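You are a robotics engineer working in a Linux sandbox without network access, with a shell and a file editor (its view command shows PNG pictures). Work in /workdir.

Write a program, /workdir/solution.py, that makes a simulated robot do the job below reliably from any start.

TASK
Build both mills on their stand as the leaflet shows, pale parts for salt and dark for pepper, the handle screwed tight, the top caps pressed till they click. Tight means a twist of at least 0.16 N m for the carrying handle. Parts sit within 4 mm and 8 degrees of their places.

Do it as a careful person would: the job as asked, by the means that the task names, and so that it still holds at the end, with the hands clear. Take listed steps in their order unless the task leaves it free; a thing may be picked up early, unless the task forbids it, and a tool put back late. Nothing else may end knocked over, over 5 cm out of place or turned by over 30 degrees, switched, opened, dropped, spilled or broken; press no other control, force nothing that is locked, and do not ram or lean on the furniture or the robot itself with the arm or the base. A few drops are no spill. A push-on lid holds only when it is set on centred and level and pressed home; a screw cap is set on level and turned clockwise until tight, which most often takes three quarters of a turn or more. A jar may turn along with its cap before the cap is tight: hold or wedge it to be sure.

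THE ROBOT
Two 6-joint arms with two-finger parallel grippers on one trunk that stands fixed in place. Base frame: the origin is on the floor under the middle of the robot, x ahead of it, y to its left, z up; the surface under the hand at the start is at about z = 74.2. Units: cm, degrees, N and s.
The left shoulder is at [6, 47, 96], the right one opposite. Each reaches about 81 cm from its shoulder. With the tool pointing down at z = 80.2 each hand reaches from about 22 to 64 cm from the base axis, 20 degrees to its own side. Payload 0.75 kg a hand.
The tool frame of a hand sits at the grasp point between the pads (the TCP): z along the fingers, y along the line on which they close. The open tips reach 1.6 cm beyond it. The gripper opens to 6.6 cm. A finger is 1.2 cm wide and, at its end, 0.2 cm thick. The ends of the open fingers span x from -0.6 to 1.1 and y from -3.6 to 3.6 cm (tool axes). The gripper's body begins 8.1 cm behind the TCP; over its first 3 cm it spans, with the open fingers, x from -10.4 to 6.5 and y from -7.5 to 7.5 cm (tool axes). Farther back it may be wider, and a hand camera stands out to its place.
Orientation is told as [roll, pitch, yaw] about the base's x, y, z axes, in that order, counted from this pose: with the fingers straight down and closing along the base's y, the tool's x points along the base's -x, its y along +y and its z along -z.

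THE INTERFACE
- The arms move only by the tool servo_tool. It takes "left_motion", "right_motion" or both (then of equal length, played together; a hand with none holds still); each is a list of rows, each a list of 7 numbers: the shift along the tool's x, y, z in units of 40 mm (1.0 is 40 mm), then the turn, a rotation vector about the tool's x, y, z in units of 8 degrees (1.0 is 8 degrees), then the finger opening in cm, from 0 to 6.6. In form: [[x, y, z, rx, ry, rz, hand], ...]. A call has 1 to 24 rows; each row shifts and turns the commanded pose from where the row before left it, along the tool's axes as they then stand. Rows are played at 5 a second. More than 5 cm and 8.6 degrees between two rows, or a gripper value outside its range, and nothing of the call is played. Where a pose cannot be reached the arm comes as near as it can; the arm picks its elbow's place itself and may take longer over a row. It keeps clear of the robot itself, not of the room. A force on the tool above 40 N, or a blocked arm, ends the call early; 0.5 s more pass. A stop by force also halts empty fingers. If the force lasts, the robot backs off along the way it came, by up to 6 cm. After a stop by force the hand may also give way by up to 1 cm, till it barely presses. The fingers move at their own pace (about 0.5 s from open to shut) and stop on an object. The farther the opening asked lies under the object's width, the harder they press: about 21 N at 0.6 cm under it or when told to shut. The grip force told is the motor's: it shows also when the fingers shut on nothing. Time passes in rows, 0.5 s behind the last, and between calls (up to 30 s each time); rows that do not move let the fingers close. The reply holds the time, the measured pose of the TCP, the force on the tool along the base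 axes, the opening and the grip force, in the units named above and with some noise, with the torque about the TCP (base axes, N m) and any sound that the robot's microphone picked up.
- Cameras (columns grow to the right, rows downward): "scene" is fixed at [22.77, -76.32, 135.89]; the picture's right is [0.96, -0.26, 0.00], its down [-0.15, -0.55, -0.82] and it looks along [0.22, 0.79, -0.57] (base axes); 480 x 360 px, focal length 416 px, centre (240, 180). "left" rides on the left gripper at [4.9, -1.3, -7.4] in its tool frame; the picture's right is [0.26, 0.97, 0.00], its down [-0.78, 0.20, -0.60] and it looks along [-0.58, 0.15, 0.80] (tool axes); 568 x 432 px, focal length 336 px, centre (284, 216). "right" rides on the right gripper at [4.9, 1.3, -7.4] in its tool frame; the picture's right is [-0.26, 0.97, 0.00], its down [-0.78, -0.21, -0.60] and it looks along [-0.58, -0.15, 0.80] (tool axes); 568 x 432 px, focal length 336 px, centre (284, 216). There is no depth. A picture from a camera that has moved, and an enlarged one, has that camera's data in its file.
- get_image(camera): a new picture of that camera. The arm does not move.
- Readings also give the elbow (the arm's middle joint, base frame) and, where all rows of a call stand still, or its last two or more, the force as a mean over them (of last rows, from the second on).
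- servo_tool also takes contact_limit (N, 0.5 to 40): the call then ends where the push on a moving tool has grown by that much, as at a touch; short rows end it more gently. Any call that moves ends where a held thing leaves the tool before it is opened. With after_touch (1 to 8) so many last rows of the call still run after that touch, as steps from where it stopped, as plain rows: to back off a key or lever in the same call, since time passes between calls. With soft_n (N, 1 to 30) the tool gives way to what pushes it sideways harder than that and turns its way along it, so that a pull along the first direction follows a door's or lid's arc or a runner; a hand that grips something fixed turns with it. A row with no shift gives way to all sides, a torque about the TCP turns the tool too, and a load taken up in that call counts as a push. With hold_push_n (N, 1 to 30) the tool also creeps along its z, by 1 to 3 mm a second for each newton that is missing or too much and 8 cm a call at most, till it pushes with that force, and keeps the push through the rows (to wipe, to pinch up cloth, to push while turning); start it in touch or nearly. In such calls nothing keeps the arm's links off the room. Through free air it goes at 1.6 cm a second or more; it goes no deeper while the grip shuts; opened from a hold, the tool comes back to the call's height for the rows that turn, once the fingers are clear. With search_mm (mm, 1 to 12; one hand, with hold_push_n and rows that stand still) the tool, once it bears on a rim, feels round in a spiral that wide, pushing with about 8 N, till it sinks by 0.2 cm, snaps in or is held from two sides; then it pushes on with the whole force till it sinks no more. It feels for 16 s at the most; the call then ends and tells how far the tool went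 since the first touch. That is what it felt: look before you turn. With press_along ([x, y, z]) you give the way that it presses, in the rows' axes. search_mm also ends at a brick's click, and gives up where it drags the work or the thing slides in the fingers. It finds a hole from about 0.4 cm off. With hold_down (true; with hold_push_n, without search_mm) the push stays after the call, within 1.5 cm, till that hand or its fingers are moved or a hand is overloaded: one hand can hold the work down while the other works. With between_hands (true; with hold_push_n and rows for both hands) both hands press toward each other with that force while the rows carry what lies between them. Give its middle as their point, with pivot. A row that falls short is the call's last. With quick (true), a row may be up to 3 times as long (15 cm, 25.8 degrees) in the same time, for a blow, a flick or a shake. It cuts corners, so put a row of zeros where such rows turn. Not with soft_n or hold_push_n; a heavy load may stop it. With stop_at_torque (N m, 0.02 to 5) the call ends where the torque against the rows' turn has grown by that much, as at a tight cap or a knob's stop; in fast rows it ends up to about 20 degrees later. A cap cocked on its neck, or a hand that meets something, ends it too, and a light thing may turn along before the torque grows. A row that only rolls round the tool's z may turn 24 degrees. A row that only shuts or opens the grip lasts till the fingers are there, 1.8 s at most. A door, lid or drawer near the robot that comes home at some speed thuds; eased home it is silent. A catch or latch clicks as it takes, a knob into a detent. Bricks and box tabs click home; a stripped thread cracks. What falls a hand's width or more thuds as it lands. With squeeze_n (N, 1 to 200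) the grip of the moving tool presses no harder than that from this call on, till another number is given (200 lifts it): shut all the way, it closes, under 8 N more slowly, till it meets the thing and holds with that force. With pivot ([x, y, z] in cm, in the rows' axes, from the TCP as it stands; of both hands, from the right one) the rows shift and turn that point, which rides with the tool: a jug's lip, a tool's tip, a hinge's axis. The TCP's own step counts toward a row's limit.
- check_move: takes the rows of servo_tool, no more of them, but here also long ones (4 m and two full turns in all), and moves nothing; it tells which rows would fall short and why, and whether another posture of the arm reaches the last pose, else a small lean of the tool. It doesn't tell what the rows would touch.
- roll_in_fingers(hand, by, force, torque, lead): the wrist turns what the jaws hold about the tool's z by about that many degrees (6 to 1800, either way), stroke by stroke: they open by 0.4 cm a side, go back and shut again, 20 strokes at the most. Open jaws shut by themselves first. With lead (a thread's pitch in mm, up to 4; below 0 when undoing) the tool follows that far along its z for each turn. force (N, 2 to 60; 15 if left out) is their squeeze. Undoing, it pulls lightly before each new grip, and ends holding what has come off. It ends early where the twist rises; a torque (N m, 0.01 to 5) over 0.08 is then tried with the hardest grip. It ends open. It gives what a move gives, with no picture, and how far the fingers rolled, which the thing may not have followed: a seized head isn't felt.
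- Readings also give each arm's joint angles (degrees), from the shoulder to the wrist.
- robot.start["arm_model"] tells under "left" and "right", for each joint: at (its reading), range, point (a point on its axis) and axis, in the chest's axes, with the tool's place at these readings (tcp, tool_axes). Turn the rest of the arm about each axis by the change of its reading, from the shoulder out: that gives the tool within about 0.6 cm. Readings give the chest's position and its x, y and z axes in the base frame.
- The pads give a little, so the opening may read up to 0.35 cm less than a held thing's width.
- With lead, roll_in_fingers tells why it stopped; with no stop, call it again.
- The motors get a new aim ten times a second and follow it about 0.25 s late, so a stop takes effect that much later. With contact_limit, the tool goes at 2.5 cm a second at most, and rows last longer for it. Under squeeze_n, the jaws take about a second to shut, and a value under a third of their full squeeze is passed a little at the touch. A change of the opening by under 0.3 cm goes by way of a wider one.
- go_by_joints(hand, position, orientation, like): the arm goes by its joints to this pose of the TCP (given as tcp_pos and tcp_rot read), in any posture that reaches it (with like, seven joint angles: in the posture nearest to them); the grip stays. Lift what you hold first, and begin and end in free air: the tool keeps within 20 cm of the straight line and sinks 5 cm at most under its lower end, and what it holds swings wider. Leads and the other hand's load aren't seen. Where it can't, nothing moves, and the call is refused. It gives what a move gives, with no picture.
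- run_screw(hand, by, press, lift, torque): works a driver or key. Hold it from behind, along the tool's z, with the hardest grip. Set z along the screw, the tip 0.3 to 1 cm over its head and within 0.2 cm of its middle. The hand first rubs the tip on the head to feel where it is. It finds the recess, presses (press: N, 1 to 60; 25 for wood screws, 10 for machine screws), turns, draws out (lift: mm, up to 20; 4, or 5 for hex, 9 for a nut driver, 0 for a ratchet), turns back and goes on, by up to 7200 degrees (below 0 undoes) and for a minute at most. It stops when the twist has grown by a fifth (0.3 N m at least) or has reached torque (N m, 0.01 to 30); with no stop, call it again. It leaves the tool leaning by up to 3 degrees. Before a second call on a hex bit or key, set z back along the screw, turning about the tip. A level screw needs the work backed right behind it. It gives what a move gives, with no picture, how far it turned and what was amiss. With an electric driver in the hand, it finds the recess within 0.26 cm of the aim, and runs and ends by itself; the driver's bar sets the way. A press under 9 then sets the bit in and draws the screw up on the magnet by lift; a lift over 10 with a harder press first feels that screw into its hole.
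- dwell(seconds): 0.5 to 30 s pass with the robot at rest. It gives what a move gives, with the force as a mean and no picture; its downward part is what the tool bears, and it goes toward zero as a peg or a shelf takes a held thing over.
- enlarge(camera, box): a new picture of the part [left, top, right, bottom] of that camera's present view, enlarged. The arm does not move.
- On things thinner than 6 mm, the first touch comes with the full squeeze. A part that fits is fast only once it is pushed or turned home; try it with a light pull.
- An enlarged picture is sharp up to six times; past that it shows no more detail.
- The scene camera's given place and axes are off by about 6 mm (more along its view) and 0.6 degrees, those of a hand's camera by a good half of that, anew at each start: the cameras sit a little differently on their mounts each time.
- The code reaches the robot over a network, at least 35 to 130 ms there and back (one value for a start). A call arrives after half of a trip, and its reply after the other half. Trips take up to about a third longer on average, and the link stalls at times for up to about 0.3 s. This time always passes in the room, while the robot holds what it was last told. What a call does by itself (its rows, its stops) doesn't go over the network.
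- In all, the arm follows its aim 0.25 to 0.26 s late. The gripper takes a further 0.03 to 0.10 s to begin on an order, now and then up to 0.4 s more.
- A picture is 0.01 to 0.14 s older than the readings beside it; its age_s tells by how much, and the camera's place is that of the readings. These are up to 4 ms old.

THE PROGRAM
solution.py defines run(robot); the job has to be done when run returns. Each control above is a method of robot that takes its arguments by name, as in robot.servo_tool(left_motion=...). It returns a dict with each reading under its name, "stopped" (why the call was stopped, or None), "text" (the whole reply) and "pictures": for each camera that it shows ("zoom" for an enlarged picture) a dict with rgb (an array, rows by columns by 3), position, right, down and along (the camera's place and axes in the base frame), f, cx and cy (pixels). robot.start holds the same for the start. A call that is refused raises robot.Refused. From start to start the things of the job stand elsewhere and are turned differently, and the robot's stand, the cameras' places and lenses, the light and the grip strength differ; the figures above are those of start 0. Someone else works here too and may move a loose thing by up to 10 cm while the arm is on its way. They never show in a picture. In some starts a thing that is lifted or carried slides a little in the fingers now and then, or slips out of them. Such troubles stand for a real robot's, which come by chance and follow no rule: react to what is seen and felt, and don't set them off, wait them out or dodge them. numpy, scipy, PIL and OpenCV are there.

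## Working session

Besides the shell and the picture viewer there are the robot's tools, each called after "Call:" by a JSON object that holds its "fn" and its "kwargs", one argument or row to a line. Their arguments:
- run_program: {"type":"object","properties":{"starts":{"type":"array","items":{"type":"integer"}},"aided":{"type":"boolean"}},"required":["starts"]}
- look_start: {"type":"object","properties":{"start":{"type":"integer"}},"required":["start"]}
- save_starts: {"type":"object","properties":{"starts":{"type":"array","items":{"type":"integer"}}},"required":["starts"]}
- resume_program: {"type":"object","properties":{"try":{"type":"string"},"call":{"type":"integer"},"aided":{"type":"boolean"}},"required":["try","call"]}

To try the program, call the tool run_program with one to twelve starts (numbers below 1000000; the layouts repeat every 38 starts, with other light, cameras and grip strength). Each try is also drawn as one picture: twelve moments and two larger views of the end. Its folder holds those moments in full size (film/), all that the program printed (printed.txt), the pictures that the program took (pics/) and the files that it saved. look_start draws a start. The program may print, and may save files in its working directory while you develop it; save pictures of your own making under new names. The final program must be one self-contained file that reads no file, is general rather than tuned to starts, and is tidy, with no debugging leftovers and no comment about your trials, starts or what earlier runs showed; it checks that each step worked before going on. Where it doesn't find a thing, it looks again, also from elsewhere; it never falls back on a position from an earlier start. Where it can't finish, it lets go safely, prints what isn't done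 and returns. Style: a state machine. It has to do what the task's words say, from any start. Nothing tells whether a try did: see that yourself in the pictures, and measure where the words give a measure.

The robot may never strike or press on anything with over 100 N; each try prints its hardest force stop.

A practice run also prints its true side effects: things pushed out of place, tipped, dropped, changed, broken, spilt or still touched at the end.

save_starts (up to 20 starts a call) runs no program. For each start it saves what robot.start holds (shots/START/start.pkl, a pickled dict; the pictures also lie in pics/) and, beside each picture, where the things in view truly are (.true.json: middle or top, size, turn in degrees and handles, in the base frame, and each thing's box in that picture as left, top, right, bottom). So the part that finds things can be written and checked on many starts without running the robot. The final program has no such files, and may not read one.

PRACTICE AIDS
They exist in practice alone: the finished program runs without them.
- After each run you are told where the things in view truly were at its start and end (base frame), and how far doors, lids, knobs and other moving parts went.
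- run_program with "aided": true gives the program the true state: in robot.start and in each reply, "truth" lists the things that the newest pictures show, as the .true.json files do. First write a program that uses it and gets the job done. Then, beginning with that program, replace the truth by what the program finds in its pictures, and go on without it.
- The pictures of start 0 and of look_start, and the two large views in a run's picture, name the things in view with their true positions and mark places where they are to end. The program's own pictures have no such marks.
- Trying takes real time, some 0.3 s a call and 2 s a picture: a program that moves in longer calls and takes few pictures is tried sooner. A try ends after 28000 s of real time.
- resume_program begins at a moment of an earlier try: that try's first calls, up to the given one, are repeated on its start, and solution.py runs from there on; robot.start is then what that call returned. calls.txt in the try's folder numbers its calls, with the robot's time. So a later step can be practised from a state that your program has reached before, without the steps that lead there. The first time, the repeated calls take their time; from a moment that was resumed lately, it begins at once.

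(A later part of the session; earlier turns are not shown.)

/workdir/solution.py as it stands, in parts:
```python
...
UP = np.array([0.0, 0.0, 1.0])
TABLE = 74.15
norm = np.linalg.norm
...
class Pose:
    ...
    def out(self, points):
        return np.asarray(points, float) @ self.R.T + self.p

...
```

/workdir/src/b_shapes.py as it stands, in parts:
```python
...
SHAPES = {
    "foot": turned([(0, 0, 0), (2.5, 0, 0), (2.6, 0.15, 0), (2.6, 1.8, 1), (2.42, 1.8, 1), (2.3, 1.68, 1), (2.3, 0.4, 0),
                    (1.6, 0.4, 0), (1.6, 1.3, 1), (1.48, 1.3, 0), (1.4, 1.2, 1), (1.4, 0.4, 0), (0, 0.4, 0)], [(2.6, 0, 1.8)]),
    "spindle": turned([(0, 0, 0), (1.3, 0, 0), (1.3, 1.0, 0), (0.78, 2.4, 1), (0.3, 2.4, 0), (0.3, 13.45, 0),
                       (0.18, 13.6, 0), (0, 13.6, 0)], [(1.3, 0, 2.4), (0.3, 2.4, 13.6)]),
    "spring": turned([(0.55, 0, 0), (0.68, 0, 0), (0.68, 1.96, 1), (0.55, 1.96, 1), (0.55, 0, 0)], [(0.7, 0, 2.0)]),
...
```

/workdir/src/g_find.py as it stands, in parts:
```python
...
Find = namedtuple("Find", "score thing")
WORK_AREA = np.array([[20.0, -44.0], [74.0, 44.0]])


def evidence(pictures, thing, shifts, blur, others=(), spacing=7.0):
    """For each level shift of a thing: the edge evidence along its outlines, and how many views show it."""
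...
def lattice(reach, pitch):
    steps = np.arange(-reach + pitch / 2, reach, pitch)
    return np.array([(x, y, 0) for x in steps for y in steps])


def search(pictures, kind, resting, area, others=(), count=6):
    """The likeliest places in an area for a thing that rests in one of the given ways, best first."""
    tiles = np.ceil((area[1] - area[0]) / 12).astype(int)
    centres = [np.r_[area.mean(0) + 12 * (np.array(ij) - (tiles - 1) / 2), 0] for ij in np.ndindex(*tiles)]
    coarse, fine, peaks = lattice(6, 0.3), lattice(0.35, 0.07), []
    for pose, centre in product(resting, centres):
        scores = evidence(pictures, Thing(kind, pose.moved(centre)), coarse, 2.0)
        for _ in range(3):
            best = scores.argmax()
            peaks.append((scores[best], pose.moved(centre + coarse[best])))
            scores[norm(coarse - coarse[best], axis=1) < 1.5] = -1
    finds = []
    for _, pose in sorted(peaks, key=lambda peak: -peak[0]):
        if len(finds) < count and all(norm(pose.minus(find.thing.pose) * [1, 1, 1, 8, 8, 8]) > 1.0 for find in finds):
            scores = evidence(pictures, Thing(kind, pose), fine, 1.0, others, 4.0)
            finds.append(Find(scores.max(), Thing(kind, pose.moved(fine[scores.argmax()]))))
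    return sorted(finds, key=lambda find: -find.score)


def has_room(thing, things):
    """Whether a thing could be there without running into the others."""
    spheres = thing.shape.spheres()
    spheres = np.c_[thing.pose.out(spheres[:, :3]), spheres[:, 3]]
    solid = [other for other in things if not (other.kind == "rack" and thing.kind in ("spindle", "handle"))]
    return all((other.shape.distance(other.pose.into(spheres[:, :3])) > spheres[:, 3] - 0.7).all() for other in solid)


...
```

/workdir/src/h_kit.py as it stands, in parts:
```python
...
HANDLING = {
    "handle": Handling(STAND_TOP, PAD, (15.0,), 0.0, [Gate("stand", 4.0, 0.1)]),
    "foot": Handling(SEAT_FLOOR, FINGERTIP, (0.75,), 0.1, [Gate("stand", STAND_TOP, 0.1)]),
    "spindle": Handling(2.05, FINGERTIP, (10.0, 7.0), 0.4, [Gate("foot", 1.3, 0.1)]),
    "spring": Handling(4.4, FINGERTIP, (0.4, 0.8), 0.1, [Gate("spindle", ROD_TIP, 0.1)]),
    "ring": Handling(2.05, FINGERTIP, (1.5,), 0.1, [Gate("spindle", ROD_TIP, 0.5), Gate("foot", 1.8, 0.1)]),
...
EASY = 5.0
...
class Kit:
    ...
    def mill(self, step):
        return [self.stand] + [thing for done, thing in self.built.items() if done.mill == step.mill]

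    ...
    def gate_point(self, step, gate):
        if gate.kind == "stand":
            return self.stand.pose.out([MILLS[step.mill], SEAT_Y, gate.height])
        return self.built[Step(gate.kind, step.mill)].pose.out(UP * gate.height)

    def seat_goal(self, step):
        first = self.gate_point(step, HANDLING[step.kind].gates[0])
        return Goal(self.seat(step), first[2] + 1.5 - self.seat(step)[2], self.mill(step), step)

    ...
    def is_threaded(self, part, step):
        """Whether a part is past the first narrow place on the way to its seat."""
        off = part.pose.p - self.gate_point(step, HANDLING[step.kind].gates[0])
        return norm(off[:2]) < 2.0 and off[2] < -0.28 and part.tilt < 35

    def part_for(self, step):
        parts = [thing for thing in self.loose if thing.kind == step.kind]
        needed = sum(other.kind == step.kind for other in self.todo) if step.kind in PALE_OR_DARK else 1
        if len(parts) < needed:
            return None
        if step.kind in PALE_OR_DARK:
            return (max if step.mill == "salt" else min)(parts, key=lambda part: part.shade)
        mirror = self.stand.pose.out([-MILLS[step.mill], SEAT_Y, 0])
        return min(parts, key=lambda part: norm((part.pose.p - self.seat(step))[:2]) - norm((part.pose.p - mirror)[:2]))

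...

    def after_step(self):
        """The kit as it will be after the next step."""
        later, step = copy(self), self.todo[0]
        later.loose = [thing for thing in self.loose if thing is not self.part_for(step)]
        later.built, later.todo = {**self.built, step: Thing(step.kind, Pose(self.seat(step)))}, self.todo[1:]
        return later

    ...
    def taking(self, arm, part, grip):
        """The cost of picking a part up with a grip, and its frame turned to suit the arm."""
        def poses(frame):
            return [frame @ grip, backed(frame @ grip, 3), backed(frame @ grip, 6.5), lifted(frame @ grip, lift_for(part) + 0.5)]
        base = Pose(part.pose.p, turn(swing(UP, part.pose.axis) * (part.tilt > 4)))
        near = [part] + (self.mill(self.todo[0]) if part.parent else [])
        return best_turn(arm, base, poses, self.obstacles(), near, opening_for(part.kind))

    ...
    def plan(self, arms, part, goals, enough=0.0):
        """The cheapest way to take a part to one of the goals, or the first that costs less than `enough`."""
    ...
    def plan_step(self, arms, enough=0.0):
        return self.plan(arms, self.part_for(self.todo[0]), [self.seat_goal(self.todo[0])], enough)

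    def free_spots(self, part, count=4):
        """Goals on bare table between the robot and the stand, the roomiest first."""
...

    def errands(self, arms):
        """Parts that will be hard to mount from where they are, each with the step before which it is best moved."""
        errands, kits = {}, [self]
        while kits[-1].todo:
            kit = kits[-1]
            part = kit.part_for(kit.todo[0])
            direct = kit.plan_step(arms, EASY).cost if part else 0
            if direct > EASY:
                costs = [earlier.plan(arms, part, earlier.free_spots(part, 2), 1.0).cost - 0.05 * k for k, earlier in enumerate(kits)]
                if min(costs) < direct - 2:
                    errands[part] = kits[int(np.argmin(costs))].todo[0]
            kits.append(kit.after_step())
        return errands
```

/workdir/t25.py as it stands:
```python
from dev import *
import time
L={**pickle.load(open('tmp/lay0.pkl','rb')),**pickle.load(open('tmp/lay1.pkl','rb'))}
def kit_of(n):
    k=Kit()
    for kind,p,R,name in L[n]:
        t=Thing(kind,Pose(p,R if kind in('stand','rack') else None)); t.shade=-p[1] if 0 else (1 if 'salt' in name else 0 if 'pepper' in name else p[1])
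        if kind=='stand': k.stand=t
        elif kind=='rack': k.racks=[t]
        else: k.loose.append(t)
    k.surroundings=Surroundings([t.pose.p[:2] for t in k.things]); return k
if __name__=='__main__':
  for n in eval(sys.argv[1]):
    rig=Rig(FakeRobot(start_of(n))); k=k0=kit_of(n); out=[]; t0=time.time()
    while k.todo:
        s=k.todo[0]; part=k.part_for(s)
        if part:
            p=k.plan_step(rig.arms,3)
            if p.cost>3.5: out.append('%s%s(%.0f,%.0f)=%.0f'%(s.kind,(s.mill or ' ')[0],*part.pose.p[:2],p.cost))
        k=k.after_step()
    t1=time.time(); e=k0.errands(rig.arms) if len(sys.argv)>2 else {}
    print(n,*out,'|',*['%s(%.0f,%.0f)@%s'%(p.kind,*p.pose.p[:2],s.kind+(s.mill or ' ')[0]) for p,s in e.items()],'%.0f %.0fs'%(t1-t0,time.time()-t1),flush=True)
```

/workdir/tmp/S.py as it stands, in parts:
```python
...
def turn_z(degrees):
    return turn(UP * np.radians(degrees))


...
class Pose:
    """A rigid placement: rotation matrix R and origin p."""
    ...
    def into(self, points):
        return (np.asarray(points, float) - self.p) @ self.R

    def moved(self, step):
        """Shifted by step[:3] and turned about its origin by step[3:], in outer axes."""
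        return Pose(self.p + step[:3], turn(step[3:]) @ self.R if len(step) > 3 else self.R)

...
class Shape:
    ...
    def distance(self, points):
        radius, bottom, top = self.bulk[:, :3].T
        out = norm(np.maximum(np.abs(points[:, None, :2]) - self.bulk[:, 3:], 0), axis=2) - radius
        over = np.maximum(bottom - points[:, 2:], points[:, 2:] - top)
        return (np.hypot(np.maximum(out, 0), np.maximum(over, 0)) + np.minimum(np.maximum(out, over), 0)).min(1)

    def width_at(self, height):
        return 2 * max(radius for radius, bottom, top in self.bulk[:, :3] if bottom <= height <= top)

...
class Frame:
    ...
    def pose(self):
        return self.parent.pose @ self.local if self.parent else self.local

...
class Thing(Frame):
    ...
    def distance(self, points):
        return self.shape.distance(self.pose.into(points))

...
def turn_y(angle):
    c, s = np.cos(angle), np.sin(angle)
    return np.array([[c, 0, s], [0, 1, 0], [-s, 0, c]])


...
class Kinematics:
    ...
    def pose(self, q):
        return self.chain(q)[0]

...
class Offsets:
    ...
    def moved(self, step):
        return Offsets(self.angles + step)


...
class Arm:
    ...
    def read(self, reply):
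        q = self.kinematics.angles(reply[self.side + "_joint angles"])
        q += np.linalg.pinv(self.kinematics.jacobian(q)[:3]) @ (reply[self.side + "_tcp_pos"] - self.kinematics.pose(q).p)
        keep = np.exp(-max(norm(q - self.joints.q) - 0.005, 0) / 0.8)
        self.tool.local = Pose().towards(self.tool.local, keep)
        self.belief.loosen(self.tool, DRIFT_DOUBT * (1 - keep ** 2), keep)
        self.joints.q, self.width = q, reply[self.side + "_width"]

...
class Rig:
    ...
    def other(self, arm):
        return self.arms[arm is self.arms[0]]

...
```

```bash
cd /workdir && grep -h "!!" runs/0{1,2}*/out.txt | sed 's/[0-9.]\+/N/g' | cut -c1-220 | sort | uniq -c | sort -rn | head -20; ls runs | tail -20; grep -h "^turn 1\.\|^turn 0\." runs/020*/out.txt | cut -c1-130 | head -20
```

```text
    183    !! N servo_tool None ['stops so far: N, the hardest at N N']
     22    !! N dwell None ['stops so far: N, the hardest at N N']
      3    !! N servo_tool stopped in row N (right hand): the force on the tool passed its limit at N N (the readings are from after the stop); the commanded pose is now the measured one ['stops so far: N, the hardest at N N', '
      2    !! N servo_tool stopped in row N (right hand): the torque grew by the amount asked; the commanded pose is now the measured one []
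      2    !! N servo_tool stopped in row N (right hand): the held thing left the tool; the commanded pose is now the measured one ['stopped in row N (right hand): the held thing left the tool; the commanded pose is now the meas
      1    !! N servo_tool None ['heard: snap']
012_start0
012_start1
013_start0
014_start0
014_start1
014_start2
015_start0
015_start2
016_start0
016_start2
016_start7
017_start12
017_start3
017_start6
017_start9
018_start3
019_start3
020_start3
021_start0
022_start0
turn 0.0 base [-0.23 -0.07 -0.42] F [14.1, 8.8, 2.4] M [-0.04, 0.32, 0.17] w 2.56 [('stand', [49.4, -5.5, 76.2], -90.0, 0), ('hand
turn 0.1 base [-0.22  0.01 -0.43] F [14.4, 9.1, 0.3] M [-0.18, 0.32, 0.13] w 2.56 [('stand', [49.3, -5.5, 76.1], -90.0, 0), ('hand
turn 0.2 base [-0.17 -0.   -0.41] F [10.0, 8.5, 1.1] M [-0.02, 0.49, 0.08] w 2.56 [('stand', [49.4, -5.5, 76.2], -90.0, 0), ('hand
turn 0.3 base [-0.05  0.07 -0.41] F [11.5, 9.2, 0.5] M [-0.07, 0.4, 0.09] w 2.56 [('stand', [49.4, -5.5, 76.2], -90.0, 0), ('handl
turn 0.4 base [-0.1  -0.06 -0.41] F [9.2, 7.7, -1.2] M [0.07, 0.19, 0.03] w 2.56 [('stand', [49.4, -5.5, 76.2], -90.0, 0), ('handl
turn 0.5 base [-0.04 -0.03 -0.42] F [-10.8, -11.8, -2.2] M [0.32, -0.13, 0.06] w 2.55 [('stand', [49.4, -5.5, 76.1], -90.0, 0), ('
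turn 0.6 base [-0.07 -0.07 -0.41] F [-11.5, -13.2, -3.3] M [0.43, -0.02, 0.08] w 2.55 [('stand', [49.4, -5.5, 76.1], -90.0, 0), ('
turn 0.7 base [-0.17 -0.13 -0.43] F [-13.6, -15.6, -3.8] M [0.49, -0.12, 0.16] w 2.55 [('stand', [49.4, -5.5, 76.2], -90.0, 0), ('
turn 0.8 base [ 0.04 -0.15 -0.42] F [-14.0, -18.0, -3.1] M [0.33, -0.05, 0.19] w 2.55 [('stand', [49.4, -5.5, 76.2], -90.0, 0), ('
turn 0.9 base [-0.14 -0.21 -0.43] F [-15.2, -19.6, -2.8] M [0.56, -0.14, 0.23] w 2.55 [('stand', [49.4, -5.5, 76.2], -90.0, 0), ('
turn 1.0 base [-0.03  0.13  0.16] F [12.2, 7.9, 3.2] M [-0.3, 0.12, 0.16] w 2.66 [('stand', [49.4, -5.5, 76.2], -90.0, 0), ('handl
turn 1.1 base [0.04 0.19 0.15] F [10.0, 6.9, 5.3] M [-0.16, 0.39, 0.27] w 2.66 [('stand', [49.4, -5.5, 76.2], -90.0, 0), ('handle'
turn 1.2 base [0.1  0.08 0.15] F [9.1, 7.1, 4.1] M [-0.17, 0.45, 0.33] w 2.66 [('stand', [49.4, -5.5, 76.2], -90.0, 0), ('handle',
turn 1.3 base [0.26 0.16 0.17] F [9.1, 7.6, 4.0] M [-0.33, 0.39, 0.39] w 2.67 [('stand', [49.4, -5.5, 76.2], -90.0, 0), ('handle',
turn 1.4 base [0.47 0.25 0.18] F [14.0, 12.4, 1.9] M [-0.19, 0.32, 0.29] w 2.59 [('stand', [49.4, -5.5, 76.1], -90.0, 0), ('handle
turn 1.5 base [0.27 0.28 0.26] F [-7.3, -6.9, -0.2] M [0.3, -0.24, 0.35] w 2.57 [('stand', [49.3, -5.5, 76.2], -90.0, 1), ('handle
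turn 1.6 base [0.4  0.22 0.3 ] F [-6.4, -7.3, 1.2] M [0.26, -0.18, 0.32] w 2.5 [('stand', [49.3, -5.5, 76.2], -90.0, 1), ('handle'
turn 1.7 base [0.45 0.06 0.32] F [-3.3, -7.4, 5.4] M [0.15, -0.13, 0.38] w 2.44 [('stand', [49.3, -5.5, 76.3], -90.0, 2), ('handle
```

```bash
cd /workdir && python3 - <<'EOF'
s=open('src/g_find.py').read()
s=s.replace('''def search(pictures, kind, resting, area, others=(), count=6):''','''def pinpoint(pictures, kind, pose, others):
    """The best place for a thing close to a given pose."""
    shifts = lattice(0.35, 0.07)
    scores = evidence(pictures, Thing(kind, pose), shifts, 1.0, others, 4.0)
    return Find(scores.max(), Thing(kind, pose.moved(shifts[scores.argmax()])))


def search(pictures, kind, resting, area, others=(), count=6):''')
s=s.replace("coarse, fine, peaks = lattice(6, 0.3), lattice(0.35, 0.07), []","coarse, peaks = lattice(6, 0.3), []")
s=s.replace('''            scores = evidence(pictures, Thing(kind, pose), fine, 1.0, others, 4.0)
            finds.append(Find(scores.max(), Thing(kind, pose.moved(fine[scores.argmax()]))))
''','''            finds.append(pinpoint(pictures, kind, pose, others))
''')
s=s.replace('''def has_room(thing, things):
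    """Whether a thing could be there without running into the others."""
    spheres = thing.shape.spheres()
    spheres = np.c_[thing.pose.out(spheres[:, :3]), spheres[:, 3]]
    solid = [other for other in things if not (other.kind == "rack" and thing.kind in ("spindle", "handle"))]
    return all((other.shape.distance(other.pose.into(spheres[:, :3])) > spheres[:, 3] - 0.7).all() for other in solid)
''','''def around(point, reach):
    return point[:2] + np.array([[-reach], [reach]])


def standing(heights=(0.0,), headings=(0,)):
    return [Pose(UP * (TABLE + height), turn_z(heading)) for height in heights for heading in headings]


def lying(kind):
    """The ways in which a part may lie on its side."""
    shape = SHAPES[kind]
    near, far = shape.width_at(0) / 2, shape.width_at(shape.height) / 2
    droop = np.arctan2(near - far, shape.height)
    return [Pose(UP * (TABLE + near), turn_z(heading) @ turn_y(np.pi / 2 + droop))
            for heading in np.arange(0, 360, np.clip(60 / shape.height, 4, 15))]


def has_room(thing, things):
    """Whether a thing could be there without running into the others."""
    spheres = thing.spheres()
    solid = [other for other in things if not (other.kind == "rack" and thing.kind in RACKED)]
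    return all((other.distance(spheres[:, :3]) > spheres[:, 3] - 0.7).all() for other in solid)
''')
s=s.replace('''WORK_AREA = np.array([[20.0, -44.0], [74.0, 44.0]])
''','''WORK_AREA = np.array([[20.0, -44.0], [74.0, 44.0]])
STAND_AREA = np.array([[36.0, -18.0], [60.0, 18.0]])
RACKED = ("spindle", "handle")
''')
open('src/g_find.py','w').write(s)

s=open('src/h_kit.py').read()
s=s.replace('''        if len(parts) < needed:
            return None
''','''        threaded = [part for part in parts if self.is_threaded(part, step)]
        if threaded or len(parts) < needed:
            return threaded[0] if threaded else None
''')
a=s.index('    def errands(self, arms):')
s=s[:a]+'''    def in_the_way(self, arms, part, limit):
        """The parts round a part without which it could be mounted at a cost under the limit."""
        near = [other for other in self.loose if other is not part and norm(other.pose.p - part.pose.p) < 18]
        return [other for other in near if self.without(other).plan(arms, part, [self.seat_goal(self.todo[0])], limit).cost < limit]

    def errands(self, arms):
        """Parts that are best set aside to ease a hard step, each with the step before which to do so."""
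        errands, kits = {}, [self]
        while kits[-1].todo:
            kit = kits[-1]
            part = kit.part_for(kit.todo[0])
            direct = kit.plan_step(arms, EASY).cost if part and not kit.is_threaded(part, kit.todo[0]) else 0
            if direct > EASY:
                limit = min(direct - 2, 3 * EASY)
                options = [(earlier.plan(arms, thing, earlier.free_spots(thing, 2), 1.0).cost - 0.05 * k + (thing is not part),
                            thing, earlier.todo[0])
                           for thing in [part] + kit.in_the_way(arms, part, EASY) for k, earlier in enumerate(kits)]
                cost, thing, step = min(options, key=lambda option: option[0])
                if cost < limit:
                    errands.setdefault(thing, step)
            kits.append(kit.after_step())
        return errands
'''
s=s.replace('''    def after_step(self):
        """The kit as it will be after the next step."""
        later, step = copy(self), self.todo[0]
        later.loose = [thing for thing in self.loose if thing is not self.part_for(step)]
''','''    def without(self, part):
        kit = copy(self)
        kit.loose = [thing for thing in self.loose if thing is not part]
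        return kit

    def after_step(self):
        """The kit as it will be after the next step."""
        step = self.todo[0]
        later = self.without(self.part_for(step))
''')
s=s.replace('''        near = [part] + (self.mill(self.todo[0]) if part.parent else [])''','''        near = [part] + (self.mill(self.todo[0]) if self.is_threaded(part, self.todo[0]) else [])''')
s=s.replace('''        off = part.pose.p - self.gate_point(step, HANDLING[step.kind].gates[0])
        return norm(off[:2]) < 2.0 and off[2] < -0.28 and part.tilt < 35''','''        off = part.pose.p - self.gate_point(step, HANDLING[step.kind].gates[0])
        return part.kind == step.kind and norm(off[:2]) < 2.0 and off[2] < -0.28 and part.tilt < 35''')
open('src/h_kit.py','w').write(s)
EOF
(OMP_NUM_THREADS=1 timeout 550 python3 t25.py '[2,3,7,9,15,18,19]' e > tmp/e0.txt 2>&1 & sleep 3; OMP_NUM_THREADS=1 timeout 550 python3 t25.py '[28,30,33,34,37]' e > tmp/e1.txt 2>&1; wait); cat tmp/e0.txt tmp/e1.txt
```

```text
2 ringp(31,22)=6 | ring(31,22)@springp 1 3s
3 springs(65,-11)=7 | barrel(60,-23)@springs 1 3s
7 rings(64,16)=6 capp(54,11)=inf | ring(64,16)@rings cap(54,11)@springs 2 8s
9 spindlep(63,4)=5 | spindle(63,4)@handle  2 3s
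15 capp(34,22)=inf | cap(34,22)@springp 2 8s
18 springs(67,16)=inf | barrel(61,12)@springs 1 3s
19 capp(56,-13)=inf | cap(56,-13)@handle  2 8s
28 springp(57,-9)=inf | spring(57,-9)@spindlep 2 6s
30 springp(63,-28)=inf | barrel(59,-23)@springp 2 9s
33 capp(70,-5)=inf | 2 1s
34 springs(64,5)=inf | barrel(64,11)@springs 1 2s
37 capp(57,6)=inf | cap(57,6)@handle  2 4s
```

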